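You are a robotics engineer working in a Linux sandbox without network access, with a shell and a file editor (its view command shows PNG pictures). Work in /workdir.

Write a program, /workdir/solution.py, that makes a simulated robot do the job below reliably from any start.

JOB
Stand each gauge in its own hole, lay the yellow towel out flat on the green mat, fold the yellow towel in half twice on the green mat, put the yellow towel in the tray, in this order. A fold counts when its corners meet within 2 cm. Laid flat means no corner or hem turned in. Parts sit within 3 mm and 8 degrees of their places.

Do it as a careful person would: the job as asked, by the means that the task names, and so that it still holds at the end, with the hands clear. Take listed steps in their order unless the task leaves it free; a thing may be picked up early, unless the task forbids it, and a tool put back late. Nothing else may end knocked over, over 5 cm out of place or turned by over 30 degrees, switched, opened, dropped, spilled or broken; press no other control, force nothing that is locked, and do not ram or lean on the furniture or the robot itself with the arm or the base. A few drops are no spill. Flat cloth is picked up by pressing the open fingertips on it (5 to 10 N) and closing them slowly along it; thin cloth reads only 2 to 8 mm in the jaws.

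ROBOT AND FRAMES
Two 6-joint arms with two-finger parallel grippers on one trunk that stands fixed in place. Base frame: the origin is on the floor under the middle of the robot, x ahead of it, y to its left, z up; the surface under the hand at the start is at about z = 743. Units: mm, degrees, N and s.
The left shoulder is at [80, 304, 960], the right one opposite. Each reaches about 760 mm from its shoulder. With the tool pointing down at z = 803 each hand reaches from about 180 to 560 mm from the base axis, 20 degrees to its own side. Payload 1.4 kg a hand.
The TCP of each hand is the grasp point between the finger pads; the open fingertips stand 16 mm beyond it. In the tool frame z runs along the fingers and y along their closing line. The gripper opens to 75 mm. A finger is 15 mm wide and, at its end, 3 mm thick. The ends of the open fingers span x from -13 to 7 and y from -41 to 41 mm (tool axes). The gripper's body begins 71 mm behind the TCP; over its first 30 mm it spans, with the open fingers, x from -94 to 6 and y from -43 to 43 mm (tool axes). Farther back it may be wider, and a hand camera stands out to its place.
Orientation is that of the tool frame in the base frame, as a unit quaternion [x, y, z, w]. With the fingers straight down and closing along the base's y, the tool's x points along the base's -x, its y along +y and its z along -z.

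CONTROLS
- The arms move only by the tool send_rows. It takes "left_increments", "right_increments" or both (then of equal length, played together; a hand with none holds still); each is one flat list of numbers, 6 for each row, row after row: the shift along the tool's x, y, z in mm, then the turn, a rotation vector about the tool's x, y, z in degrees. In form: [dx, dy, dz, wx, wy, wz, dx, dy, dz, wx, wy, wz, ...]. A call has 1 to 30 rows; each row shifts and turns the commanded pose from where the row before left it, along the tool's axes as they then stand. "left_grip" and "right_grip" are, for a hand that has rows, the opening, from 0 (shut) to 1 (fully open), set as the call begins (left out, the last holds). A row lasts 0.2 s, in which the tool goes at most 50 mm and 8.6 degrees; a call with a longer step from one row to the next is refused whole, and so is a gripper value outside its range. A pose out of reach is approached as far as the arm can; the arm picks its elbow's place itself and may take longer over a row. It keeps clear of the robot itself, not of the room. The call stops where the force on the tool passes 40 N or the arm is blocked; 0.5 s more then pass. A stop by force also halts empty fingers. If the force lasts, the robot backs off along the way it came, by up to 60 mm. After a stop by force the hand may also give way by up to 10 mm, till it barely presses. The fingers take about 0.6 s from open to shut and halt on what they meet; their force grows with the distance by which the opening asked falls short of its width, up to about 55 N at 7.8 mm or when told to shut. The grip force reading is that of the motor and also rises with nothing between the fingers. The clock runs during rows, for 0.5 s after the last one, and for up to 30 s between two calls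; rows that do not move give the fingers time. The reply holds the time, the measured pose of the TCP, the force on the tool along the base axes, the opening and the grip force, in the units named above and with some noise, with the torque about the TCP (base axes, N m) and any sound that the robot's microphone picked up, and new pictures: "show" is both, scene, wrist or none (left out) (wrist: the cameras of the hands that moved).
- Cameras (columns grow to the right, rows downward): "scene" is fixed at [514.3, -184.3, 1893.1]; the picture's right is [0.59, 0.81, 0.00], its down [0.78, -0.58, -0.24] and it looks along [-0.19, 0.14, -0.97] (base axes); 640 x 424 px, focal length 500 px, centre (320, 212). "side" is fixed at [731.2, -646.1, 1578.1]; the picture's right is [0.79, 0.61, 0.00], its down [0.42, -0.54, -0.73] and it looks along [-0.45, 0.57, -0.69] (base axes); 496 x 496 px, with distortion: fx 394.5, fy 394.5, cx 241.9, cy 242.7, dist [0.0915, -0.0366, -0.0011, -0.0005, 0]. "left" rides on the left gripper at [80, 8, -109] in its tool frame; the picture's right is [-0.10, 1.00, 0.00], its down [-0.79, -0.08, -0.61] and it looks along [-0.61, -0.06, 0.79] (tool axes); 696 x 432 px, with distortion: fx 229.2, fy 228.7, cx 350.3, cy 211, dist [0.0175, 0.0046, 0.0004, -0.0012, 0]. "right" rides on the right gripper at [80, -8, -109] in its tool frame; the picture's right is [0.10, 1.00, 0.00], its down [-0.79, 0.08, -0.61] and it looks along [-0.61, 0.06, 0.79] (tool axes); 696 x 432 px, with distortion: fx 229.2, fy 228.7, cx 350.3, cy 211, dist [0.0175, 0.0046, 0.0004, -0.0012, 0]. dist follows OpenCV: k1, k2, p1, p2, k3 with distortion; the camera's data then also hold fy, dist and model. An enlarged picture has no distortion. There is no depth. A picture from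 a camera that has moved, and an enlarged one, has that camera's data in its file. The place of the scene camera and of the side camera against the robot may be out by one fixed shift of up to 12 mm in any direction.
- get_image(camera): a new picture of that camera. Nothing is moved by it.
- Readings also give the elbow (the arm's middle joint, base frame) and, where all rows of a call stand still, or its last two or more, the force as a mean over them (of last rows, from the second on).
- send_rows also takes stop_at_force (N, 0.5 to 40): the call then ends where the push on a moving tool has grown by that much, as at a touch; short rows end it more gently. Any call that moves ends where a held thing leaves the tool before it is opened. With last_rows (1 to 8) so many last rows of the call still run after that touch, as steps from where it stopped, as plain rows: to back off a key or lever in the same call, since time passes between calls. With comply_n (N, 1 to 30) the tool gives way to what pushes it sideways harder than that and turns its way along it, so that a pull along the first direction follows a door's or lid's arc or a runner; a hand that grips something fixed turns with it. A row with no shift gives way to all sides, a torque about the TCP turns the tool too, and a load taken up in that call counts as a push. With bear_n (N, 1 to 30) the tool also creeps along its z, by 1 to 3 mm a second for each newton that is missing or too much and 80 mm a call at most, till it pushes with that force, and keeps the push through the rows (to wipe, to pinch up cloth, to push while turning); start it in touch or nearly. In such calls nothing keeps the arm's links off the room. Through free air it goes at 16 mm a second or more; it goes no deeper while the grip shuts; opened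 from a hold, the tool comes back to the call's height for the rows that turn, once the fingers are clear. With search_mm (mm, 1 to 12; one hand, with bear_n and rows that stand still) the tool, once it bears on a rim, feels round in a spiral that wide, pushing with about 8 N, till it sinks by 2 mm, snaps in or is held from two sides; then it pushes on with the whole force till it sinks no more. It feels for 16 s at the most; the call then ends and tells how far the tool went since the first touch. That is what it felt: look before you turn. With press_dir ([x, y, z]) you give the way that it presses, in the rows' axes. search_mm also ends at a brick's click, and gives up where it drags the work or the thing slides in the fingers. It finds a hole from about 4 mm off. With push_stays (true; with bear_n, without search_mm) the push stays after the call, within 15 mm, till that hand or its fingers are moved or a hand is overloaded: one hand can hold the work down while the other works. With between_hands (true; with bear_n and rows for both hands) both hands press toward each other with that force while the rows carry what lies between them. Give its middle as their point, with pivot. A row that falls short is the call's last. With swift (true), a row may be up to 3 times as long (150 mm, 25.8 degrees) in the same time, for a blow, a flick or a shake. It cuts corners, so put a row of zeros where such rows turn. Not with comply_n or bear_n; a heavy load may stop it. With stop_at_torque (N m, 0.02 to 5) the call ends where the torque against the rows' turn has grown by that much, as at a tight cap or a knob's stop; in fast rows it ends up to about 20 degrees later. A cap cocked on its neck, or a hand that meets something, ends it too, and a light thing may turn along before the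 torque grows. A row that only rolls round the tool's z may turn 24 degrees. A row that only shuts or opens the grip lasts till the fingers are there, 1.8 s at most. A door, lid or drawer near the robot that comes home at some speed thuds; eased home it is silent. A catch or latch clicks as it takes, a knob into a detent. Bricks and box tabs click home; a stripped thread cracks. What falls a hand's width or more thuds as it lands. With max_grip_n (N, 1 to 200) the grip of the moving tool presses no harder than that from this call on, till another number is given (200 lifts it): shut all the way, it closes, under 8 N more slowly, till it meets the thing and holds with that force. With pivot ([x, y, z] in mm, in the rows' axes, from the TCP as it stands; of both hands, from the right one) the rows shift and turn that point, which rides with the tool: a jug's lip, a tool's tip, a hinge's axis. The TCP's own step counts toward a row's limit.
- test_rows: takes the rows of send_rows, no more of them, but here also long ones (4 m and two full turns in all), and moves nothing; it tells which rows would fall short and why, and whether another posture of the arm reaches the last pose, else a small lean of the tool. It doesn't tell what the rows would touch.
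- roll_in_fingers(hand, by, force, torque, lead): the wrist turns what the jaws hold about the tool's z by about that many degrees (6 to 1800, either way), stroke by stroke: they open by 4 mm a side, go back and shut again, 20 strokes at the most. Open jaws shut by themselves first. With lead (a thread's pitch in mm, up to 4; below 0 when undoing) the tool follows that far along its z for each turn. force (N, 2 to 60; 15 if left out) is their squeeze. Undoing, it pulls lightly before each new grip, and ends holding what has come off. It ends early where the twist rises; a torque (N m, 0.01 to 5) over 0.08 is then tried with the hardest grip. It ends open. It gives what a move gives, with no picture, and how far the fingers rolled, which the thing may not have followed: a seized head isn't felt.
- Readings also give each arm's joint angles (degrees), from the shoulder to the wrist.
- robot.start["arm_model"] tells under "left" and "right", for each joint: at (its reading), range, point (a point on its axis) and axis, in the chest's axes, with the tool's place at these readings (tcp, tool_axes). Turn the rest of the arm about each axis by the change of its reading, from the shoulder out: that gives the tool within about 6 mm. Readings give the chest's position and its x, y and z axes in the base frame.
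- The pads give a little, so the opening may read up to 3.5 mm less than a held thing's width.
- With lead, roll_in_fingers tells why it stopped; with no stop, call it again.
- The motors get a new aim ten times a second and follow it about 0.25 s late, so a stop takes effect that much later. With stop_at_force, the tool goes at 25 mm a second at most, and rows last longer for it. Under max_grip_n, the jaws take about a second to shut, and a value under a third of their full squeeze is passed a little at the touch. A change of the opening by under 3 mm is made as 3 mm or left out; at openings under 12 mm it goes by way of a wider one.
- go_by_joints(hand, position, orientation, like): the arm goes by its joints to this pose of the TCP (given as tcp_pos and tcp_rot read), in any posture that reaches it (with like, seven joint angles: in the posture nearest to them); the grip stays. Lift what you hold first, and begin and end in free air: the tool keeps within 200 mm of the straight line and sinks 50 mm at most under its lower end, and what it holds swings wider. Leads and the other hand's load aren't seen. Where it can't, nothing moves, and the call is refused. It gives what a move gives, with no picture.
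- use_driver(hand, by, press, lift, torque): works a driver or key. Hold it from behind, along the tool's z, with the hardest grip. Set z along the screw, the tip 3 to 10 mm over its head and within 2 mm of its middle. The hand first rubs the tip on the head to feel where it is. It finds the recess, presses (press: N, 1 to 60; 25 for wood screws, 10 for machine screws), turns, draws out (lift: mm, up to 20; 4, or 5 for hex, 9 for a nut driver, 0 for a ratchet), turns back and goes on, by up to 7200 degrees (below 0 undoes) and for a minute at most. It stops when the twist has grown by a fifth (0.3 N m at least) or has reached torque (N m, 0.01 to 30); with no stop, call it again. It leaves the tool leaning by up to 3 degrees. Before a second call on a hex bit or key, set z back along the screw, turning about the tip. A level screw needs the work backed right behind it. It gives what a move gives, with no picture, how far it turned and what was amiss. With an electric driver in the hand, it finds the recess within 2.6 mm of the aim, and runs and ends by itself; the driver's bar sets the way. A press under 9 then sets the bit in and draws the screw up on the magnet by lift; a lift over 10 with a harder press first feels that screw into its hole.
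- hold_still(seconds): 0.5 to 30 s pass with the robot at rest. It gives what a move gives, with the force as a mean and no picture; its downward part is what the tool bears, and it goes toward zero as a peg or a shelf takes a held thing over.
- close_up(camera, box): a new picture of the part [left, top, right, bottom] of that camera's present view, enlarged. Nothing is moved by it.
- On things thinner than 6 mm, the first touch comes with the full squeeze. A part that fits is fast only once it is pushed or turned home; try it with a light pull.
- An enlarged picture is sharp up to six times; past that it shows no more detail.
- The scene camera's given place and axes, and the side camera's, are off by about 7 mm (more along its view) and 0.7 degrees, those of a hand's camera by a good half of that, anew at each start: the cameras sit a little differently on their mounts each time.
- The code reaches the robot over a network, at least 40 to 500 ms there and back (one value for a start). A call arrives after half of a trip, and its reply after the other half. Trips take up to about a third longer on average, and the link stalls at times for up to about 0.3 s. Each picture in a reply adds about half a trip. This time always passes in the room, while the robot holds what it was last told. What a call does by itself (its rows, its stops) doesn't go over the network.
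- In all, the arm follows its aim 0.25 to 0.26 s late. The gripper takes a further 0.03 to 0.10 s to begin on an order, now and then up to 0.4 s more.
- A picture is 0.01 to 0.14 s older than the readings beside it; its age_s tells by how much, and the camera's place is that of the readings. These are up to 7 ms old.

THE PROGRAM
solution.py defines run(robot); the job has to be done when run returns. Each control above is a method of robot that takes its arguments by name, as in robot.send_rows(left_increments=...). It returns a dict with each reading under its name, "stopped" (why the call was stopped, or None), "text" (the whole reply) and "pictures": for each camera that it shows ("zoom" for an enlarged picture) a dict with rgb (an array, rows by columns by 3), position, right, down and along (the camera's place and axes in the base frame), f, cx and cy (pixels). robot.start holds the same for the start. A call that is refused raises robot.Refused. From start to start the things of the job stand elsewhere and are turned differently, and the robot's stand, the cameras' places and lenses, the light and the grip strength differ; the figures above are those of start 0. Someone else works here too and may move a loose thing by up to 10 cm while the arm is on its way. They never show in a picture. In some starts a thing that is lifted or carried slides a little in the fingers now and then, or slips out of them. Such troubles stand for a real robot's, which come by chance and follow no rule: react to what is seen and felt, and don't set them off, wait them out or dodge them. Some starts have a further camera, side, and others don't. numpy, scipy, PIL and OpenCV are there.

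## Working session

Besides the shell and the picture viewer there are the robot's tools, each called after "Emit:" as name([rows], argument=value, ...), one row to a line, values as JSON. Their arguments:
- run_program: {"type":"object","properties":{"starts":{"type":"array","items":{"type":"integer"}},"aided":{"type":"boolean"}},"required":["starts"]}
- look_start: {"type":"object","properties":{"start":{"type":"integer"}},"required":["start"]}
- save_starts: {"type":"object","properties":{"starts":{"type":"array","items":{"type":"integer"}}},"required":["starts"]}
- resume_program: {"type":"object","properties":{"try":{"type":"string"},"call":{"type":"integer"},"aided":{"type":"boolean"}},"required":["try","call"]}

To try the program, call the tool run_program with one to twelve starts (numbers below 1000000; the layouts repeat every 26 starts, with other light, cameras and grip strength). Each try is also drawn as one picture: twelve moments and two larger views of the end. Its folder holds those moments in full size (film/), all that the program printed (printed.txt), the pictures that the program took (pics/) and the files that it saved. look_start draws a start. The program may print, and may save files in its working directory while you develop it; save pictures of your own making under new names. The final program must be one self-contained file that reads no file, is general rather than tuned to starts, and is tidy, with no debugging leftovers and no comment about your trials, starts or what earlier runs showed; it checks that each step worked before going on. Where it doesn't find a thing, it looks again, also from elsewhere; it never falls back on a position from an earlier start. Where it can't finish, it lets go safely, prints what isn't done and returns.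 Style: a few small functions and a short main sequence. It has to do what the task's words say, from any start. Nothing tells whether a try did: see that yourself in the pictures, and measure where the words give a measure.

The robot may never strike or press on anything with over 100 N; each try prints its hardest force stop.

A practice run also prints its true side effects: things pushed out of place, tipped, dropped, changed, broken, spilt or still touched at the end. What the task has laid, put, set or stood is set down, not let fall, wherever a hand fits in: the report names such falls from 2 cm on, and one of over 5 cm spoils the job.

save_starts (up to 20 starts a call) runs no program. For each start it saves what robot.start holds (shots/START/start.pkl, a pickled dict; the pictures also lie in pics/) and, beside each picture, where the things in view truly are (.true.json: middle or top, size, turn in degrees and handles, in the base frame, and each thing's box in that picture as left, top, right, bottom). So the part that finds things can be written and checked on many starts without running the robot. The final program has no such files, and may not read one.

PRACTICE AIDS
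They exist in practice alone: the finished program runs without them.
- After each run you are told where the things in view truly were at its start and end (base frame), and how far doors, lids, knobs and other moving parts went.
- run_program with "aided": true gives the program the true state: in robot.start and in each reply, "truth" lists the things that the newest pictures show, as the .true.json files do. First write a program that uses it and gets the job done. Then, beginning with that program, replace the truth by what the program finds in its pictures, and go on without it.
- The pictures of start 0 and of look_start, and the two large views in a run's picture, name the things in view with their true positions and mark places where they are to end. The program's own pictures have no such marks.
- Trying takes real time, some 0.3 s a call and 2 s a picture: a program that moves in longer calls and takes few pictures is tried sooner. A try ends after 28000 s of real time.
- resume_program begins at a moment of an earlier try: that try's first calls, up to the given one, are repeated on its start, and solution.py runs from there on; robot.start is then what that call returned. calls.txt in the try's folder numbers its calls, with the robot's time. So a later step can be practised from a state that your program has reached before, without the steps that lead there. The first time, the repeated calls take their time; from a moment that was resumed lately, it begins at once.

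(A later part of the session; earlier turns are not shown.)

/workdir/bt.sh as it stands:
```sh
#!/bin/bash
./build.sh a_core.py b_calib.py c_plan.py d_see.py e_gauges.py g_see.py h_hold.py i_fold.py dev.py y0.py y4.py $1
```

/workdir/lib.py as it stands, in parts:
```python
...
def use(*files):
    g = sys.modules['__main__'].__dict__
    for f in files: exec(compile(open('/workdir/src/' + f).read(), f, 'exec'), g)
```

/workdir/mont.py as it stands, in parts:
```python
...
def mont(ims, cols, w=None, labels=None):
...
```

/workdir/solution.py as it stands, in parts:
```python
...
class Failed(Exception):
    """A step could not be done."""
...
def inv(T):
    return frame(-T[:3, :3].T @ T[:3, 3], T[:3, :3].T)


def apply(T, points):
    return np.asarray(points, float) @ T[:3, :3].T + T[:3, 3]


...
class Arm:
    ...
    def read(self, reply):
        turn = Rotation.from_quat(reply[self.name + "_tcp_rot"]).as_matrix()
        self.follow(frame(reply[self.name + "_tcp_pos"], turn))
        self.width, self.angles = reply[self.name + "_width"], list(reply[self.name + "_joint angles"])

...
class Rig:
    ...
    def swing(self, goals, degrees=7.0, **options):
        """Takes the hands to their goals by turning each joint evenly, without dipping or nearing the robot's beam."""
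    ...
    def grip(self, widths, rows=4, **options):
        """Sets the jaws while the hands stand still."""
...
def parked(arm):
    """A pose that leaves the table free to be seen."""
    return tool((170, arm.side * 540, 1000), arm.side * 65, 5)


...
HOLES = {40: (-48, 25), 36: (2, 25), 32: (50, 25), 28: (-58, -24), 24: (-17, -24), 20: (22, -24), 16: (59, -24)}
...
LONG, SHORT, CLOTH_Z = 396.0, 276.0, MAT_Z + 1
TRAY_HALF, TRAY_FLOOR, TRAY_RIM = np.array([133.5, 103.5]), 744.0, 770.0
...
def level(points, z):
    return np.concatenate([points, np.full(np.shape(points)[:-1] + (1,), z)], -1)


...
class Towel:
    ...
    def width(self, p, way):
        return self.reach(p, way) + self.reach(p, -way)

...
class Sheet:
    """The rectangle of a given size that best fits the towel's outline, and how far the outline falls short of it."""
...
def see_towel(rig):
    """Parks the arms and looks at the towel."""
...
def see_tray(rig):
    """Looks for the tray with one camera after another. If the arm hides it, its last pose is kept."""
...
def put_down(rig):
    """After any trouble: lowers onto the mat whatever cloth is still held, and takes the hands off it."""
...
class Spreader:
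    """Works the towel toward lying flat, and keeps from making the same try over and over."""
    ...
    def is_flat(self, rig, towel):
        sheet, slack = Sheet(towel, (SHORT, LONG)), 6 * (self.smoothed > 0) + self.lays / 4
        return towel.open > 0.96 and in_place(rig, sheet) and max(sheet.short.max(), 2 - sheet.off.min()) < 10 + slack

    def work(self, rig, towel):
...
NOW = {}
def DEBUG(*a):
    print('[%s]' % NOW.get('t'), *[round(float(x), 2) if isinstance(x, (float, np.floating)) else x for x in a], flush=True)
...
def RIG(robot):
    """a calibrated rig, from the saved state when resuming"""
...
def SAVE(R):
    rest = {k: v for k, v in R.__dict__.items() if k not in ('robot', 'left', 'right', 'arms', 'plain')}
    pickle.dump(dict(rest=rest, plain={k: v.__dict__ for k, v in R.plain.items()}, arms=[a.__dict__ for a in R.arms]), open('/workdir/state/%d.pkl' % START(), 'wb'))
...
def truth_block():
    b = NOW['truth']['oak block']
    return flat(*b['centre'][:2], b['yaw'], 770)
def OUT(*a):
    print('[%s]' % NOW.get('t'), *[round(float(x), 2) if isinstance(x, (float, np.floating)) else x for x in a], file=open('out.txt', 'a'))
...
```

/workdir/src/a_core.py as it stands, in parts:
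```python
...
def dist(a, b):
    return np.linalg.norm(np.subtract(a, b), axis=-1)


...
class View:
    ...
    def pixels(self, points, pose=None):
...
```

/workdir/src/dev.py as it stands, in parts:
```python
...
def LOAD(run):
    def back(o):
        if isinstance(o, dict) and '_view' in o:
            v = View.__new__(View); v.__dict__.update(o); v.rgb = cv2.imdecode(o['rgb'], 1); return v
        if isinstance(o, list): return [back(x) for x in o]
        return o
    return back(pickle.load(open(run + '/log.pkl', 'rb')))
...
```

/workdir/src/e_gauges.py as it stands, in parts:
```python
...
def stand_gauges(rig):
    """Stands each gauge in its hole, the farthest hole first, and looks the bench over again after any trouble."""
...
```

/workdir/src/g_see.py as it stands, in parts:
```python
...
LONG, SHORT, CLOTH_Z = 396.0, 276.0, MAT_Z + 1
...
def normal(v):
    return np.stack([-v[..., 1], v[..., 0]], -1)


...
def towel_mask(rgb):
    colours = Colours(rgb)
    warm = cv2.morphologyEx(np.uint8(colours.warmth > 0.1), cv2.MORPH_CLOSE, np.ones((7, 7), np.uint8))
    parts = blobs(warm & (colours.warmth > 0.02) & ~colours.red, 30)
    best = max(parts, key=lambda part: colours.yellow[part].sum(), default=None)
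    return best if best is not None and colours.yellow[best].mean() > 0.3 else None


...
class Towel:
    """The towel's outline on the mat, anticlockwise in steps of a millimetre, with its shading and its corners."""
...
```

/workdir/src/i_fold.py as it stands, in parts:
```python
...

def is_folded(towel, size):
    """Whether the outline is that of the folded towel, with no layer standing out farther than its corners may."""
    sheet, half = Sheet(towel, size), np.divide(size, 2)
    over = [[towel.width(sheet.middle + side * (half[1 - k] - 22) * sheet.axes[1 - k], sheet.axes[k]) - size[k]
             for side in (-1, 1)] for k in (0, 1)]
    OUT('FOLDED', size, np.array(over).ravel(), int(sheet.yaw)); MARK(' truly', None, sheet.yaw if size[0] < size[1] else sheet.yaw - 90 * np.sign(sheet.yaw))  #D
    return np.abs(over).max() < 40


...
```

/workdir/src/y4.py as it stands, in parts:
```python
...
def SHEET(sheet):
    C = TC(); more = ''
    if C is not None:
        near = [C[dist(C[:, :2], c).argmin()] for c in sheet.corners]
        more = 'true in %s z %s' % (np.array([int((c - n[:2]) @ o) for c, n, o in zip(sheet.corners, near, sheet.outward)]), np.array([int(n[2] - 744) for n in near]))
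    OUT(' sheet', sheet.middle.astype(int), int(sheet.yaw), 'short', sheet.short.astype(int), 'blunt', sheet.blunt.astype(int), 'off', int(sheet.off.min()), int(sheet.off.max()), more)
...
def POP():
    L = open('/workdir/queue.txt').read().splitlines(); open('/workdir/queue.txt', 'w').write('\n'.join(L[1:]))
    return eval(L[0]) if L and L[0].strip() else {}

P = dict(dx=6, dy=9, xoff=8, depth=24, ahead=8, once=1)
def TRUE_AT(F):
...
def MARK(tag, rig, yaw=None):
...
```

```bash
cd /workdir; cat src/e_gauges.py; cat src/z3.py
```

```text
# ---------------------------------------------------------------- finding the block and the gauges

class Bench:
    """What is known of the block and the gauges: the pose of the block's top, and of each gauge's foot."""

    def __init__(self):
        self.block, self.gauges = None, {}

    def hole(self, size, depth=0.0):
        return apply(self.block, np.r_[HOLES[size], -depth])

    def seated(self, size):
        return dist(self.gauges[size][:3, 3], self.hole(size, HOLE_DEPTH)) < 5

    def others(self, size):
        return [(other, G) for other, G in self.gauges.items() if other != size]

    def things(self, but=None):
        """What is in the hand's way."""
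        things = [(flat(0, 0, 0), (2000, 2000), 0, TABLE_Z - 5), (self.block, BLOCK_HALF, 0, BLOCK_TOP), BEAM[:2] + (10, 892)]
        for size, G in self.others(but):
            for z, radius in ((0, size / 2), (STEEL_HEIGHT, size / 2), (GAUGE_HEIGHT, HANDLE_RADIUS)):
                p = apply(G, z * UP)
                things.append((flat(p[0], p[1], 0), (0, 0), radius, p[2] + radius * np.hypot(*G[2, :2])))
        return things

    def handles(self, but=None):
        return [handle_body(G) for _, G in self.others(but)]


def upright(G):
    return G[2, 2] > 0.99


def spread(G, reach, step):
    return [shifted(G, (x, y, 0)) for x in range(-reach, reach + 1, step) for y in range(-reach, reach + 1, step)]


def at_height(view, G, z):
    """The gauge moved along the line of sight till its foot is at this height."""
    sight = apply(G, GRIP_HEIGHT * UP) - view.eye
    return shifted(G, sight * (z - G[2, 3]) / sight[2])


def ground(rig, p):
    return MAT_Z if np.abs(p[:2] - rig.mat[:2]).max() < MAT_HALF else TABLE_Z


def over_bench(rig, view, mask, z=TABLE_Z + 45):
    """The parts of a mask that lie over the table to the left of the mat's middle, each with its place."""
    for part in blobs(mask, 20):
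        p = view.on_level(np.argwhere(part).mean(0)[::-1], z)[0]
        if abs(p[0] - rig.mat[0]) < MAT_HALF + 80 and 50 < p[1] - rig.mat[1] < 750:
            yield part, p


def find_block(rig, view):
    for _, p in list(over_bench(rig, view, ndimage.binary_opening(Colours(view.rgb).oak)))[:3]:
        zoom = rig.look("left", column(p, 125, BLOCK_TOP, BLOCK_TOP))
        block, share = search_block(zoom, p, 70, range(0, 360, 4), finger_bodies(rig.left))
        KEEP('block', zoom, block); OUT('block', share, block[:3, 3], heading(block[:, 0]), TRUE_BLOCK(block))
        if share > 0.55:
            return block


def on_its_support(rig, view, G, size, bench):
    """Where on the line of sight the gauge can stand: in a hole, on the block or beside it."""
    sight = unit(apply(G, GRIP_HEIGHT * UP) - view.eye)
    for hole in sorted(HOLES, key=lambda hole: hole != size):
        foot = bench.hole(hole, HOLE_DEPTH)
        if np.linalg.norm(np.cross(foot + GRIP_HEIGHT * UP - view.eye, sight)) < (4.5 if hole == size else 2.5):
            return frame(foot)
    beside = at_height(view, G, TABLE_Z)[:3, 3]
    on_block = (np.abs(apply(inv(bench.block), beside)[:2]) < BLOCK_HALF).all()
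    return frame(at_height(view, G, BLOCK_TOP if on_block else ground(rig, beside))[:3, 3])


def find_gauges(rig, view, bench):
    """Looks closely at each red thing that is not known yet, and reads its number. Gives the places of the rest."""
    red, rest = Colours(view.rgb).red & ~covered(view, bench.handles()), []
    while any(over_bench(rig, view, red)):
        part, p = next(over_bench(rig, view, red))
        zoom = rig.look("left", column(p, 30, TABLE_Z + 10, TABLE_Z + 85))
        G, share = fit_gauge(zoom, spread(flat(p[0], p[1], 0, TABLE_Z), 24, 3), (5, 5, 6, 0.3, 0.3),
                             bench.handles() + finger_bodies(rig.left), 0.4)
        scores = read_number(zoom, G)
        size, handle = list(HOLES)[scores.argmax()], covered(view, [handle_body(G)])
        KEEP('gauge', size, zoom, G)
        OUT('gauge', size, share, scores.max(), G[:3, 3], TRUE_GAUGE(size, on_its_support(rig, zoom, G, size, bench)))
        if share > 0.4 and scores.max() > 0.76 and size not in bench.gauges and (handle & part).any():
            bench.gauges[size] = on_its_support(rig, zoom, G, size, bench)
            red &= ~ndimage.binary_dilation(handle)
        else:
            rest.append(view.on_level(np.argwhere(part).mean(0)[::-1], TABLE_Z + 15)[0])
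            red &= ~part
    return rest


def gauge_along(middle, axis):
    """The pose of a gauge, from the middle of its handle and the way its top points."""
    side = unit(np.cross(axis, UP))
    return frame(middle - 44 * axis, np.c_[np.cross(side, axis), side, axis])


def middle_from(views, poses, weights):
    """The middle of a handle from several views, each of which is least sure along its line of sight."""
    middles = [apply(G, 44 * UP) for G in poses]
    sights = [unit(middle - view.eye) for view, middle in zip(views, middles)]
    sure = [weight * (np.eye(3) - 0.93 * np.outer(sight, sight)) for weight, sight in zip(weights, sights)]
    return np.linalg.solve(sum(sure), sum(A @ middle for A, middle in zip(sure, middles)))


def find_fallen(rig, bench, p):
    """The pose of a gauge that lies or leans near p, from two close views; None if there is no such gauge."""
    arm, views, fits = rig.left, [], []
    for side in (1, -1):
        over = p[:2] + np.array([0, side * 45]) @ rot(z=-arm.bearing(p))[:2, :2]
        over = arm.base[:2] + unit(over - arm.base[:2]) * np.clip(dist(over, arm.base[:2]) - 10, 230, 520)
        rig.swing({arm: arm.upright(np.r_[over, 900], arm.bearing(p))}, grips={arm: 75})
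        view = rig.look("left", column(p, 65, TABLE_Z, BLOCK_TOP + 20))
        parts = blobs(Colours(view.rgb).red & ~covered(view, bench.handles()), 200)
        if not parts:
            return None
        middle = view.on_level(np.argwhere(parts[0]).mean(0)[::-1], p[2])[0]
        guesses = [[gauge_along(middle, np.r_[toward(a + b), 0]) for b in range(0, 60, 10)] for a in range(0, 360, 60)]
        views.append(view)
        fits.append(max((fit_gauge(view, some, (4, 4, 4, 10, 10), bench.handles()) for some in guesses), key=lambda fit: fit[1]))
    for _ in range(2):
        poses = [G for G, _ in fits]
        G = gauge_along(middle_from(views, poses, (1, 1)), unit(sum(G[:3, 2] for G in poses)))
        fits = [fit_gauge(view, [G], (2, 2, 2, 2, 2), bench.handles()) for view in views]
    for view in views: KEEP('fallen', view, G)
    OUT('fallen', np.array([f[1] for f in fits]), apply(G, 31 * UP), G[:3, 2], [(t['centre'], t['tilt'], t['yaw']) for n, t in NOW['truth'].items() if t.get('tilt', 0) > 5])
    if min(share for _, share in fits) < 0.45 or upright(G):
        return None
    return gauge_along(apply(G, 44 * UP), unit(G[:3, 2] * [1, 1, 0.3])) if abs(G[2, 2]) < 0.35 else G


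def survey(rig):
    """Looks over the bench from one place after another till the block and all the gauges are found."""
    bench, arm, odd = Bench(), rig.left, []
    near, middle = rig.mat[0] - MAT_HALF, rig.mat[1] + 430
    for k, (x, y, z, yaw, tilt) in enumerate(((80, 0, 1010, 0, 0), (190, 0, 1000, 0, 20), (130, -130, 980, 35, 15),
                                              (130, 100, 980, -30, 15), (250, -20, 960, 0, 35), (50, -60, 960, 20, 0))):
        rig.swing({arm: arm.upright((near + x, middle + y, z), yaw, tilt)}, grips={arm: 75})
        view = rig.look("left")
        KEEP('survey', view)
        if bench.block is None:
            bench.block = find_block(rig, view)
        if bench.block is not None:
            odd = find_gauges(rig, view, bench) + odd
        while k >= 2 and odd and len(bench.gauges) < len(HOLES):
            p = odd.pop()
            odd = [other for other in odd if dist(other, p) > 25]
            G = find_fallen(rig, bench, p)
            if G is not None:
                missing = [size for size in HOLES if size not in bench.gauges]
                bench.gauges[min(missing, key=lambda size: abs(TABLE_Z + size / 2 - G[2, 3]))] = G
        if len(bench.gauges) == len(HOLES):
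            break
    if bench.block is None:
        raise Failed("the block was not found")
    return bench


# ---------------------------------------------------------------- planning the hand's poses

SIGHT = np.array([(80 * t, 8 * t, -109 * t, 8) for t in np.arange(0.2, 0.9, 0.1)])
TIP_CORNERS = np.array([(x, y, 16) for x in (-13, 7) for y in (-18, 18)])


def above(arm, T, z):
    """The pose over T at this height, drawn back as far as the arm's reach demands."""
    back = -np.r_[toward(arm.bearing(T[:3, 3])), 0]
    poses = [shifted(T, (z - T[2, 3]) * UP + by * back) for by in range(0, 30, 4)]
    return max(poses, key=lambda T: min(arm.margin(T), 8))


def off_table(T):
    """The pose drawn back along the fingers till their tips are clear of the table."""
    return T @ frame(max(MAT_Z - 1 - apply(T, TIP_CORNERS)[:, 2].min(), 0) / T[2, 2] * UP)


def room(arm, T, things):
    """How easily the hand gets to this pose and up from it: 10 at best, and below 0 it doesn't."""
    spare = min(arm.margin(T, shifted(T, 35 * UP)) - 1, 10)
    if spare < 0:
        return spare - 15
    return min(spare, 2 * clearance(T, things) - 8, max(clearance(T, things[1:], SIGHT), 0) + 5)


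def best_of(arm, poses, things, also=lambda T: T):
    """The easiest of these poses for the hand, with its worth."""
    worths = [min(room(arm, T, things), room(arm, also(T), things)) - np.abs(arm.joints(T)[4:]).sum() / 80 for T in poses]
    return max(worths), poses[int(np.argmax(worths))]


def grips_on(G, tilt):
    """The ways to hold a gauge by its handle at this angle to it."""
    poses = [G @ tool(GRIP_HEIGHT * UP, yaw, tilt) for yaw in range(0, 360, 10)]
    return [off_table(T) for T in poses if T[2, 2] < -0.3 and dist(off_table(T)[:3, 3], T[:3, 3]) < 13.5]


def leaning(T, way):
    """Where the hand is while the gauge that it would seat from T leans on the hole's rim."""
    foot = T[:3, 3] - GRIP_HEIGHT * UP
    return frame(foot + HOLE_DEPTH * UP, rot(*(9 * way * T[:3, 1]))) @ frame(-foot) @ T


def plan_seating(arm, bench, size):
    """Poses of one tilt for taking a standing gauge and for seating it, and which way it is to lean at the rim.

    Gives None if the gauge had better be moved to a free place first."""
    things, options = bench.things(but=size), []
    for tilt in (0, 10, 20, 30, 35, 40, 45, 50, 55, 58):
        taking, take = best_of(arm, grips_on(bench.gauges[size], tilt), things)
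        for way in (1, -1):
            seats = grips_on(frame(bench.hole(size, HOLE_DEPTH)), tilt)
            seating, seat = best_of(arm, seats, things, lambda T: leaning(T, way))
            less = abs(tilt - 30) / 12 + BACK * (way < 0)
            options.append((min(taking, seating) - less, seating - less, take, seat, way))
    best = max(options, key=lambda option: option[0])
    OUT('worth', best[0], max(option[1] for option in options), 'tilt', np.degrees(np.arccos(-best[2][2, 2])), best[4])
    return best[2:] if best[0] > min(max(option[1] for option in options) - 4, 0) else None


def free_places(rig, bench, size):
    """For a near, a middling and a far reach, the place on the table that is clearest of everything."""
    for reach in (340, 420, 500):
        places = [np.r_[rig.left.base[:2] + reach * toward(a), 0] for a in range(-50, 41, 4)]
        places = [p for p in places if 150 < p[1] - rig.mat[1] < 520 and abs(p[1] - rig.mat[1] - MAT_HALF) > 30
                  and p[0] > rig.mat[0] - MAT_HALF + 50]
        gaps = [clearance(frame(p + 750 * UP), bench.things(but=size)[1:], np.zeros((1, 4))) for p in places]
        if places and (max(gaps) > 45 or reach == 420):
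            p = places[int(np.argmax(gaps))]
            yield p + ground(rig, p) * UP


def plan_aside(rig, bench, size, held, places):
    """Where to set a held gauge down: upright if the grip allows, else lying with its top toward the robot."""
    arm, things = rig.left, bench.things(but=size)
    worth, T = best_of(arm, [flat(*p[:2], yaw, p[2]) @ inv(held) for p in places for yaw in range(0, 360, 15)], things)
    if worth > 0:
        return worth, T
    tops = [(p, arm.bearing(p) + 180 + turn) for p in places[:2] for turn in (-55, -30, 0, 30, 55)]
    lying = [flat(*p[:2], yaw, p[2] + size / 2) @ twist([0, 0, 0, 0, 90, 0]) for p, yaw in tops]
    poses = [G @ flat(0, 0, roll) @ inv(held) for G in lying for roll in range(0, 360, 10)]
    other, U = best_of(arm, [U for U in poses if U[2, 2] < -0.5] + [T], things)
    return (worth, T) if other < worth + 3 else (min(other, 0) - 1, U)


def plan_righting(rig, bench, size):
    """The pose for taking a gauge so that it can be set down in the best way."""
    G, places, options = bench.gauges[size], list(free_places(rig, bench, size)), []
    for tilt in (0, 20, 35, 45, 52, 60, 75, 90, 110, -35, -45, -52, -60, -75, -90, -110):
        if grips_on(G, tilt):
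            worth, T = best_of(rig.left, grips_on(G, tilt), bench.things(but=size))
            options.append((min(worth, plan_aside(rig, bench, size, inv(T) @ G, places)[0]) if worth > -3 else worth, T))
    OUT('righting', np.array([o[0] for o in options]))
    worth, T = max(options, key=lambda option: option[0])
    if worth < -12:
        raise Failed(f"gauge {size} is out of reach")
    return T


# ---------------------------------------------------------------- moving the gauges

def take_gauge(rig, bench, size, T):
    """Takes the gauge by its handle and lifts it."""
    arm, G, others = rig.left, bench.gauges[size], bench.handles(but=size)
    grip, sway, arm.command = inv(G) @ T, (0.3, 0.3) if upright(G) else (2, 2), None
    rig.swing({arm: above(arm, T, max(T[2, 3] + 75, 865))}, grips={arm: 42 if upright(G) else 32})
    over = rig.look("left", column(apply(G, 40 * UP), 40, G[2, 3], apply(G, GAUGE_HEIGHT * UP)[2]))
    seen, share = fit_gauge(over, spread(G, 15, 3), (6, 6, 4, *sway), others)
    G = shifted(G, apply(seen, 44 * UP) - apply(G, 44 * UP))
    KEEP('over', size, over, seen); OUT('over', share, TRUE_GAUGE(size, G))
    if share < 0.45:
        raise Failed(f"gauge {size} is no longer where it was seen")
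    for speed in (100, 40, 40, 40):
        rig.move({arm: [off_table(G @ grip)]}, speed)
        view = rig.look("left", apply(G, column((0, 0), 20, 15, 72)))
        guesses = [near for z in (-3, 0, 3) for near in spread(shifted(G, z * UP), 6, 3)]
        found, share = fit_gauge(view, guesses, (5, 5, 5, *sway), others + finger_bodies(arm))
        if share > 0.5:
            G = shifted(G, middle_from((over, view), (seen, found), (0.05, 1)) - apply(G, 44 * UP))
        KEEP('around', size, view, found); OUT(' around', share, TRUE_GAUGE(size, G), 'mono', TRUE_GAUGE(size, found)[4:-7], 'off', off_table(G @ grip)[:3, 3] - arm.at)
        if dist(off_table(G @ grip)[:3, 3], arm.at) < 3:
            break
    held = inv(arm.pose) @ G
    held[1, 3] -= apply(held, GRIP_HEIGHT * UP)[1]
    rig.grip({arm: 0}, 1, max_grip_n=200)
    OUT(' width', arm.width)
    if not 11 < arm.width < 17:
        raise Failed(f"the fingers missed gauge {size}")
    arm.held, arm.load = held, 0.1 + size ** 2 / 720
    rig.move({arm: [above(arm, arm.pose, 885)]}, 150, rest=0)


def let_go(rig):
    """Opens the fingers and draws the hand up."""
    arm = rig.left
    rig.grip({arm: 32}, 1)
    arm.held, arm.load = None, 0.0
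    rig.move({arm: [above(arm, arm.pose, max(arm.at[2] + 30, 875))]}, 150, rest=0)


def see_held(arm, view, hiding):
    """Corrects the pose of the gauge in the hand, which may have slid or turned about the pads."""
    G, hiding = arm.pose @ arm.held, hiding + finger_bodies(arm)
    found, share = fit_gauge(view, [G], (0.7, 0.7, 1.5, 0.2, 0.2), hiding)
    if share < 0.6:
        slides = [arm.pose @ twist([x, 0, z, 0, turn, 0]) @ arm.held for x in (-6, 0, 6) for z in (-6, 0, 6)
                  for turn in range(-15, 16, 5)]
        again, better = fit_gauge(view, slides, (2, 2, 2, 3, 3), hiding)
        OUT('  slid?', share, better, (inv(arm.pose) @ again - arm.held)[:3, 3], rotvec(again[:3, :3] @ G[:3, :3].T))
        found, share = (again, better) if better > share + 0.15 else (found, share)
    if share > 0.55:
        arm.held = inv(arm.pose) @ found
    return share


def set_aside(rig, bench, size):
    arm = rig.left
    rig.move({arm: [above(arm, arm.pose, max(arm.at[2], 900))]}, 100)
    see_held(arm, rig.look("left", apply(arm.pose @ arm.held, column((0, 0), 25, 10, 72))), [])
    _, T = plan_aside(rig, bench, size, arm.held, list(free_places(rig, bench, size)))
    rig.swing({arm: above(arm, T, 900)})
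    rig.move({arm: [shifted(T, 12 * UP)]}, 100)
    arm.load = -1.0
    rig.move({arm: [shifted(T, -5 * UP)]}, 15, pressing=True)
    OUT('aside', arm.at - T[:3, 3], (T @ arm.held)[:3, 2], tg(size) and (tg(size)['centre'], tg(size)['tilt']))
    let_go(rig)


def see_gauge_and_hole(rig, bench, size, search=False):
    """Places the block and the gauge in the hand from one picture. Tells whether the block was made out."""
    arm = rig.left
    view = rig.look("left", np.vstack([column(bench.hole(size), 55, BLOCK_TOP, BLOCK_TOP),
                                       apply(arm.pose @ arm.held, circle(12, 70))]))
    was = arm.held; gshare = see_held(arm, view, [])
    hiding = finger_bodies(arm) + [steel_body(G, other) for other, G in bench.others(size) + [(size, arm.pose @ arm.held)]
                                   if abs(G[2, 3] - BLOCK_TOP + HOLE_DEPTH) > 6 or other == size]
    block, share = (search_block(view, bench.block[:2, 3], 14, [heading(bench.block[:, 0])], hiding) if search
                    else fit_block(view, bench.block, hiding))
    KEEP('both', size, view, block, arm.pose @ arm.held); OUT('  both', share, gshare, TRUE_BOTH(size, block, arm.pose @ arm.held, rig.left), 'moved', (inv(was) @ arm.held)[:3, 3])
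    if share > 0.5:
        for other, G in bench.others(size):
            if bench.seated(other):
                bench.gauges[other] = block @ inv(bench.block) @ G
        bench.block = block
    return share > 0.5


def seat_gauge(rig, bench, size, yaw, way):
    """Sets the gauge's leading edge into its hole, feels it forward and stands it up. Tells whether it went in."""
    arm, ahead, weight = rig.left, way * np.r_[toward(yaw), 0], rig.left.load
    lean = 0.6 * np.degrees(np.arccos(size / (size + 1)))
    start, end = (-6 * ahead, 4 * ahead) if way > 0 else (-2 * ahead, 11 * ahead)

    def hand(offset, lean):
        axis = unit(bench.block[:3, 2] + np.tan(np.radians(lean)) * ahead)
        side = unit(np.cross(axis, ahead))
        G = frame(bench.hole(size) + offset, np.c_[np.cross(side, axis), side, axis])
        return G @ flat(0, 0, 90 * way - heading(arm.held[1])) @ inv(arm.held)

    rig.move({arm: [hand(20 * UP - 12 * way * ahead, lean)]}, 100)
    see_gauge_and_hole(rig, bench, size)
    for k in range(4):
        T, foot = hand(start, lean), arm.held[:3, 3]
        hover = shifted(T, 4 * UP - 6 * unit(apply(T, foot) - apply(T, arm.mount[:3, 3])))
        off = apply(hover, foot) - apply(arm.pose, foot)
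        if k and abs(off @ np.cross(UP, ahead)) < 1.5 and np.linalg.norm(off) < 4.5:
            break
        rig.move({arm: [hover]}, 40)
        see_gauge_and_hole(rig, bench, size)
    rig.move({arm: [hand(start, lean), hand(start - 5 * UP, lean)]}, 15, pressing=True, rest=0)
    rig.move({arm: [hand(end - 10 * UP, lean)]}, 5, wiggle=1.0, pressing=True, rest=0)
    arm.load = -1.5
    rig.move({arm: [hand(end / 3 - 14 * UP, lean / 3), hand(-22 * UP, 0)]}, 15, wiggle=1.0, pressing=True)
    arm.load = weight
    seen = see_gauge_and_hole(rig, bench, size)
    depth = (bench.hole(size) - apply(arm.pose, arm.held[:3, 3]))[2]
    OUT('RESULT', size, 'depth', depth, 'true', TRUE_DEPTH(size), 'looks', k)
    return depth > (11 if seen else 15)


def move_gauge(rig, bench, size, plan):
    """Brings one gauge into its hole."""
    arm = rig.left
    OUT('GAUGE', size)
    take, seat, way = plan
    take_gauge(rig, bench, size, take)
    for _ in range(3):
        rig.swing({arm: above(arm, seat, 876)})
        if not see_gauge_and_hole(rig, bench, size, search=True):
            raise Failed("the block is no longer where it was seen")
        if seat_gauge(rig, bench, size, heading(seat[:, 1]) - 90, way):
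            bench.gauges[size] = frame(bench.hole(size, HOLE_DEPTH))
            return let_go(rig)
        rig.move({arm: [above(arm, arm.pose, arm.at[2] + 25)]}, 50, rest=0)
    raise Failed(f"gauge {size} would not go into its hole")


def draw_block_nearer(rig, bench):
    """While the farthest hole is beyond easy reach, hooks the shut fingers into the middle hole and pulls a little."""
    arm, first = rig.left, bench.block[:3, 3]
    for _ in range(3):
        far = max((bench.hole(size, HOLE_DEPTH) for size in HOLES), key=lambda p: dist(p[:2], arm.base[:2]))
        left = 40 - dist(first, bench.block[:3, 3])
        if left < 6 or arm.margin(leaning(tool(far + GRIP_HEIGHT * UP, arm.bearing(far), 58), 1)) > 6:
            break
        back = -np.r_[toward(arm.bearing(far)), 0]
        T = arm.upright(bench.hole(36, -2) + 8 * back, arm.bearing(far), 35)
        rig.swing({arm: above(arm, T, 860)}, grips={arm: 0})
        rig.move({arm: [shifted(T, 20 * UP)]}, 100)
        arm.load = -4.0
        rig.move({arm: [T, shifted(T, (left + 4) * back)]}, 30, pressing=True)
        arm.load = 0.0
        rig.move({arm: [shifted(T, left * back + z * UP) for z in (25, 90)]}, 60, rest=0)
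        bench = survey(rig)
        OUT('DRAWN', first - bench.block[:3, 3])
    return bench


def stand_gauges(rig):
    """Stands each gauge in its hole, the farthest hole first, and looks the bench over again after any trouble."""
    arm, bench = rig.left, draw_block_nearer(rig, survey(rig))
    for _ in range(ROUNDS):
        loose = [size for size in bench.gauges if not bench.seated(size)]
        askew = [size for size in loose if not upright(bench.gauges[size]) or bench.gauges[size][2, 3] > TABLE_Z + 6]
        OUT('SURVEY', sorted(bench.gauges), 'loose', loose, 'askew', askew)
        if not loose and len(bench.gauges) == len(HOLES):
            return
        try:
            for size in askew[:1] or sorted(loose, key=lambda size: -dist(bench.hole(size)[:2], arm.base[:2])):
                plan = None if askew else plan_seating(arm, bench, size)
                if plan is None:
                    take_gauge(rig, bench, size, plan_righting(rig, bench, size))
                    set_aside(rig, bench, size)
                    break
                move_gauge(rig, bench, size, plan)
        except Failed as trouble:
            DEBUG('TROUBLE', str(trouble)[:70]); OUT('TROUBLE', str(trouble)[:70], arm.width, tg(size) and (tg(size)['centre'], tg(size)['tilt']))
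            KEEP('trouble', size, rig.look('left'))
            if arm.held is not None and arm.width > 9:
                set_aside(rig, bench, size)
            else:
                let_go(rig)
        bench = survey(rig)
    raise Failed("not all the gauges stand in their holes")


def main(robot):
    rig = RIG(robot)
    try: stand_gauges(rig); DEBUG('DONE')
    except Failed as e: DEBUG('FAILED', e)
```

```bash
cd /workdir; python3 - <<'E'
s=open('src/e_gauges.py').read()
s=s.replace('''        if not loose and len(bench.gauges) == len(HOLES):
            return
''','''        if not loose and len(bench.gauges) == len(HOLES):
            rig.block = bench.block
            return
''')
s=s.replace("BACK * (way < 0)","3 * (way < 0)").replace("range(ROUNDS)","range(GAUGE_ROUNDS)")
s=s.replace('''SIGHT = np.array''','''GAUGE_ROUNDS = 14
SIGHT = np.array''')
s=s.replace("DEBUG('TROUBLE', str(trouble)[:70]); ","")
open('src/e_gauges.py','w').write(s)
s=open('src/i_fold.py').read()
a=s.index('def is_folded(')
s=s[:a]+'''def oversize(towel, size):
    """By how much the outline is wider and longer than the folded towel should be, each measured near both ends."""
    sheet, half = Sheet(towel, size), np.divide(size, 2)
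    over = [[towel.width(sheet.middle + side * (half[1 - k] - 22) * sheet.axes[1 - k], sheet.axes[k]) - size[k]
             for side in (-1, 1)] for k in (0, 1)]
    OUT('FOLDED', size, np.array(over).ravel(), int(sheet.yaw)); MARK(' truly', None, sheet.yaw if size[0] < size[1] else sheet.yaw - 90 * np.sign(sheet.yaw))  #D
    return np.array(over)


def is_halved(rig, towel):
    """Where the doubled towel rises to the rim, it looks shorter than it is."""
    wider, longer = oversize(towel, (SHORT / 2, LONG))
    return np.abs(wider).max() < 10 and np.abs(longer + 7).max() < 16


def is_quartered(rig, towel):
    return np.abs(oversize(towel, (SHORT / 2, LONG / 2))).max() < 8


def is_in_tray(rig, towel):
    inside = apply(inv(see_tray(rig)), level(towel.rim, 0))[:, :2]
    OUT('END', inside.min(0), inside.max(0))  #D
    return oversize(towel, (SHORT / 2, LONG / 2)).max() < 15 and (np.abs(inside) < TRAY_HALF + 15).all()


def lay_fold_and_stow(rig, done):
    """Does the towel's steps in their order, and goes back to laying it flat when one of them has not held."""
    spreader, steps = Spreader(), (fold_first, fold_second, put_in_tray)
    checks = (lambda rig, towel: spreader.is_flat(rig, towel), is_halved, is_quartered, is_in_tray)
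    stage = 0
    stage = P.get('stage', 0); t0 = NOW['reply']['time']  #D
    for _ in range(TOWEL_ROUNDS):
        try:
            towel = see_towel(rig)
            if towel.open > 0.9: SHEET(Sheet(towel, (SHORT, LONG)))  #D
            if not checks[stage](rig, towel):
                if stage and P.get('once') or NOW['reply']['time'] > t0 + P.get('limit', 1e9): return  #D
                stage, spreader = 0, Spreader(folded=True) if stage else spreader
                done[1:] = []
                spreader.work(rig, towel)
                continue
            done[1 + stage:] = [JOB[1 + stage]]
            OUT('DONE', done[-1])  #D
            if stage == len(steps):
                return
            steps[stage](rig, towel)
            stage += 1
        except Failed as trouble:
            OUT('TROUBLE', str(trouble)[:80])  #D
            if stage and P.get('once'): return  #D
            put_down(rig)
    raise Failed("the towel would not take its shape")


JOB = ("stand the gauges", "FLAT", "fold 1", "fold 2", "tray")
'''
open('src/i_fold.py','w').write(s)
s=open('src/y4.py').read()
s=s.replace("ahead=8, once=1)","ahead=8)")
open('src/y4.py','w').write(s)
E
cat > src/z9.py <<'E'

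TOWEL_ROUNDS = 40
def main(robot):
    P['limit'] = 750; q = POP(); P.update(q); OUT(q)
    rig = RIG(robot)
    if robot.start['time'] < 1 or P.get('gauges'):
        try: stand_gauges(rig); DEBUG('gauges done')
        except Failed as e: DEBUG('FAILED', e); rig.block = truth_block()
        SAVE(rig)
    else: rig.block = truth_block(); rig.grip({rig.left: None}, 1)
    rig.swing({arm: parked(arm) for arm in rig.arms}); see_tray(rig)
    OUT('TOWEL STAGE')
    lay_fold_and_stow(rig, ['gauges'])
E
./bt.sh z9.py; : > queue.txt; python3 -c "import solution"; python3 -m pyflakes solution.py 2>/dev/null | head; grep -n "def parked" -A8 src/*.py
```

```text
src/b_calib.py:130:def parked(arm):
src/b_calib.py-131-    """A pose that leaves the table free to be seen."""
src/b_calib.py-132-    return tool((170, arm.side * 540, 1000), arm.side * 65, 5)
```

```bash
cd /workdir; echo "dict(once=1, limit=300)" > queue.txt
```

```text
(no output)
```

Emit:
resume_program(try="114_start20", call=84, aided=true)

```text
start 20: the program ran to its end; ended at 504 s after 153 calls; force stops 0; side effects: none; picture: runs/122_start20/film.png
truly, at the start (base frame, mm): oak block middle [712.0, 334.0, 755.0], turned 16.0 degrees; sixteen millimetre gauge middle [353.0, 384.0, 771.0], turned 157.0 degrees; twenty millimetre gauge middle [357.0, 318.0, 771.0], turned 133.0 degrees; twenty-four millimetre gauge middle [567.0, 433.0, 771.0], turned -64.0 degrees; twenty-eight millimetre gauge middle [503.0, 395.0, 771.0], turned -7.0 degrees; thirty-two millimetre gauge middle [360.0, 442.0, 771.0], turned -31.0 degrees; thirty-six millimetre gauge middle [410.0, 261.0, 771.0], turned 115.0 degrees; forty millimetre gauge middle [487.0, 273.0, 771.0], turned -135.0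 degrees; yellow towel middle [409.0, -160.0, 763.0], its own corners [[421.0, -202.0, 744.0], [522.0, -185.0, 744.0], [536.0, -138.0, 744.0], [307.0, -67.0, 744.0]], 29% lying open; green mat top [555.0, -50.0, 743.0], turned -90.0 degrees; tray top [470.0, -435.0, 744.0], turned -90.0 degrees
truly, at the end (base frame, mm): oak block middle [712.0, 334.0, 755.0], turned 16.0 degrees; sixteen millimetre gauge middle [353.0, 384.0, 771.0], turned 157.0 degrees; twenty millimetre gauge middle [357.0, 318.0, 771.0], turned 133.0 degrees; twenty-four millimetre gauge middle [567.0, 433.0, 771.0], turned -64.0 degrees; twenty-eight millimetre gauge middle [503.0, 395.0, 771.0], turned -7.0 degrees; thirty-two millimetre gauge middle [360.0, 442.0, 771.0], turned -31.0 degrees; thirty-six millimetre gauge middle [410.0, 261.0, 771.0], turned 115.0 degrees; forty millimetre gauge middle [487.0, 273.0, 771.0], turned -135.0 degrees; yellow towel middle [458.0, -13.0, 745.0], its own corners [[586.0, 164.0, 757.0], [346.0, 188.0, 744.0], [308.0, -198.0, 744.0], [572.0, -205.0, 744.0]], 96% lying open; green mat top [555.0, -50.0, 743.0], turned -90.0 degrees; tray top [470.0, -435.0, 744.0], turned -90.0 degrees; tray middle [470.0, -435.0, 755.0], turned -90.0 degrees
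real 520 cpu 6
```

```bash
cd /workdir; grep -v -e '] tray' -e 'TOWEL ' runs/122_start20/out.txt | sed 's/, /,/g; s/  */ /g' | cut -c1-170
```

```text
[None] {'once': 1,'limit': 300}
[8 187s] sheet [444 -18] 0 short [ 6 13 6 19] blunt [ 3 15 4 8] off -15 2 true in [ 5 15 9 44] z [2 0 6 0]
[8 187s] WIPE 1
[8 187s] easiest right [40,0,90] 6
[16 204s] wiped ([3,40,3,12],[6,0,2,0])
[27 223s] WIPE 3
[27 223s] easiest right [40,15,-90] 6
[34 238s] wiped ([4,39,3,8],[2,-2,-3,0])
[51 277s] sheet [389 45] 1 short [ 8 11 9 31] blunt [ 4 12 6 31] off -21 10 true in [ 6 12 10 52] z [-3 0 0 -3]
[51 277s] PAIR 7.09 ['c1:24','c2:15'] -1 corners [('c1:37',-0.2),('c1:27',-0.4),('c2:4',-1.3),('c0:6',-1.9),('c3:7',-3.4),('c0:105',-7.5)]
[59 295s] shut [43.7,44.0] [2.4,1.9]
[63 303s] LAY 353.64 249.0 -1 -16.55
[66 314s] laid [array([340.9,154.6,757. ]),array([ 340. ,-188.5, 756.7])] [2.4,1.9]
[71 321s] sheet [441 -4] 4 short [ 6 5 7 28] blunt [17 6 3 16] off -20 1 true in [ 4 6 8 51] z [3 0 0 0]
[71 321s] PAIR 11.87 ['c0:13','c3:13'] 1 corners [('c0:6',1.4),('c3:7',0.5),('c2:4',-1.9),('c1:29',-3.8)]
[72 328s] astray left [-11.1 62.4 40.3 71.8 -10. -26.9] [-0.2 0.7 -3.6 0.8 -0.1 0.3]
[80 342s] shut [44.3,43.5] [2.2,2.4]
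[84 350s] LAY 358.63 249.0 1 -19.04
[86 359s] laid [array([561.9,157. ,755.3]),array([ 560.3,-192.6, 754.7])] [1.9,2.4]
[91 368s] sheet [444 -16] 0 short [ 4 15 8 23] blunt [ 5 17 8 5] off -16 2 true in [ 1 17 10 48] z [0 0 0 0]
[91 368s] WIPE 1
[91 368s] easiest right [40,0,90] 6
[99 386s] wiped ([1,36,1,13],[0,0,0,0])
[110 404s] WIPE 3
[110 404s] easiest right [40,15,-90] 6
[117 419s] wiped ([2,44,2,2],[-3,3,-3,0])
[134 458s] sheet [401 34] 3 short [ 6 7 10 28] blunt [5 8 5 3] off -21 1 true in [ 3 9 10 52] z [-3 0 -3 5]
[134 458s] PAIR 10.25 ['c0:16','c3:14'] 1 corners [('c2:6',0.6),('c0:4',-0.1),('c3:6',-0.3),('c1:56',-2.2),('c1:25',-3.4)]
[142 478s] shut [43.5,44.0] [2.4,2.4]
[146 486s] LAY 360.28 249.0 1 -19.86
[148 495s] laid [array([561.8,157.2,758.1]),array([ 561.1,-194.3, 756.2])] [2.4,2.4]
[153 504s] sheet [459 -13] -4 short [ 5 15 20 12] blunt [ 5 15 0 9] off -21 2 true in [ 2 18 26 11] z [ 0 0 13 0]
```

```bash
cd /workdir; cat runs/119_start20/out.txt | grep -e ' z ' -e WIPE -e RESULT | cut -c1-150; cat > k2.py <<'E'
from lib import *
use('a_core.py','b_calib.py','c_plan.py','d_see.py','e_gauges.py','g_see.py','dev.py')
from mont import mont
rows=[]
for run in sorted(glob.glob('runs/114_*')+glob.glob('runs/118_*')+glob.glob('runs/119_*')+glob.glob('runs/122_*')+glob.glob('runs/117_*')):
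    try: A=LOAD(run)
    except Exception as e: continue
    for tag,t,th,T in A:
        if tag!='towel' or 'yellow towel' not in T: continue
        v=th[0]; m=towel_mask(v.rgb); tw=Towel('scene',v,m)
        if tw.open<0.92: continue
        sh=Sheet(tw,(SHORT,LONG)); C=np.array(T['yellow towel']['own_corners'])
        if sh.off.max()>30: continue
        for k in range(4):
            n=C[dist(C[:,:2],sh.corners[k]).argmin()]; inn=(sh.corners[k]-n[:2])@sh.outward[k]
            if 9<sh.short[k]<35:
                g=np.arange(-20,70,0.5); a,b=np.meshgrid(g,g-25)
                P=sh.corners[k]-a[...,None]*sh.outward[k]+b[...,None]*normal(sh.outward[k])
                px=v.pixels(level(P,CLOTH_Z)).astype(np.float32)
                rows.append((run[5:],int(sh.short[k]),int(inn),int(n[2]-744),cv2.remap(v.rgb,px[...,0],px[...,1],cv2.INTER_LINEAR)))
pickle.dump(rows,open('ears.pkl','wb'))
top=[r for r in rows if r[3]>=6 and r[2]>18]; und=[r for r in rows if r[3]<4 and r[2]>18]
print(len(rows),len(top),len(und))
sel=top[::max(1,len(top)//16)][:16]+und[::max(1,len(und)//16)][:16]
cv2.imwrite('v/a.png',mont([r[4][:,:,::-1] for r in sel],8,170,['%d %d z%d'%r[1:4] for r in sel]))
E
python3 k2.py
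```

```text
[6 184s] RESULT start ([4, 40, 3, 12], [6, 0, 2, 0])
[27 236s] RESULT flipped ([1, 31, 1, 13], [0, 20, 0, 11])
[27 236s]  sheet [453 -11] 1 short [ 8  6 21  5] blunt [13  3 10  2] off -16 3 true in [14  7 39  3] z [11  0 20  0]
[27 236s] WIPE left (90, 40, 30) 39.19
[34 254s]   z [np.float64(-0.10938250411675199)] [-0.2  1.8 -2.1]
[36 255s] WIPE left (-90, 40, 15) 31.71
[42 270s]   z [np.float64(0.7675337255976729)] [-3.   0.5 -1.8]
[47 278s] RESULT wiped ([1, 5, 2, 0], [0, 21, 0, 9])
[47 278s]  sheet [453 -11] 1 short [0 6 7 5] blunt [6 3 9 1] off -6 3 true in [ 0  7 15  3] z [ 9  0 21  0]
124 19 56
```

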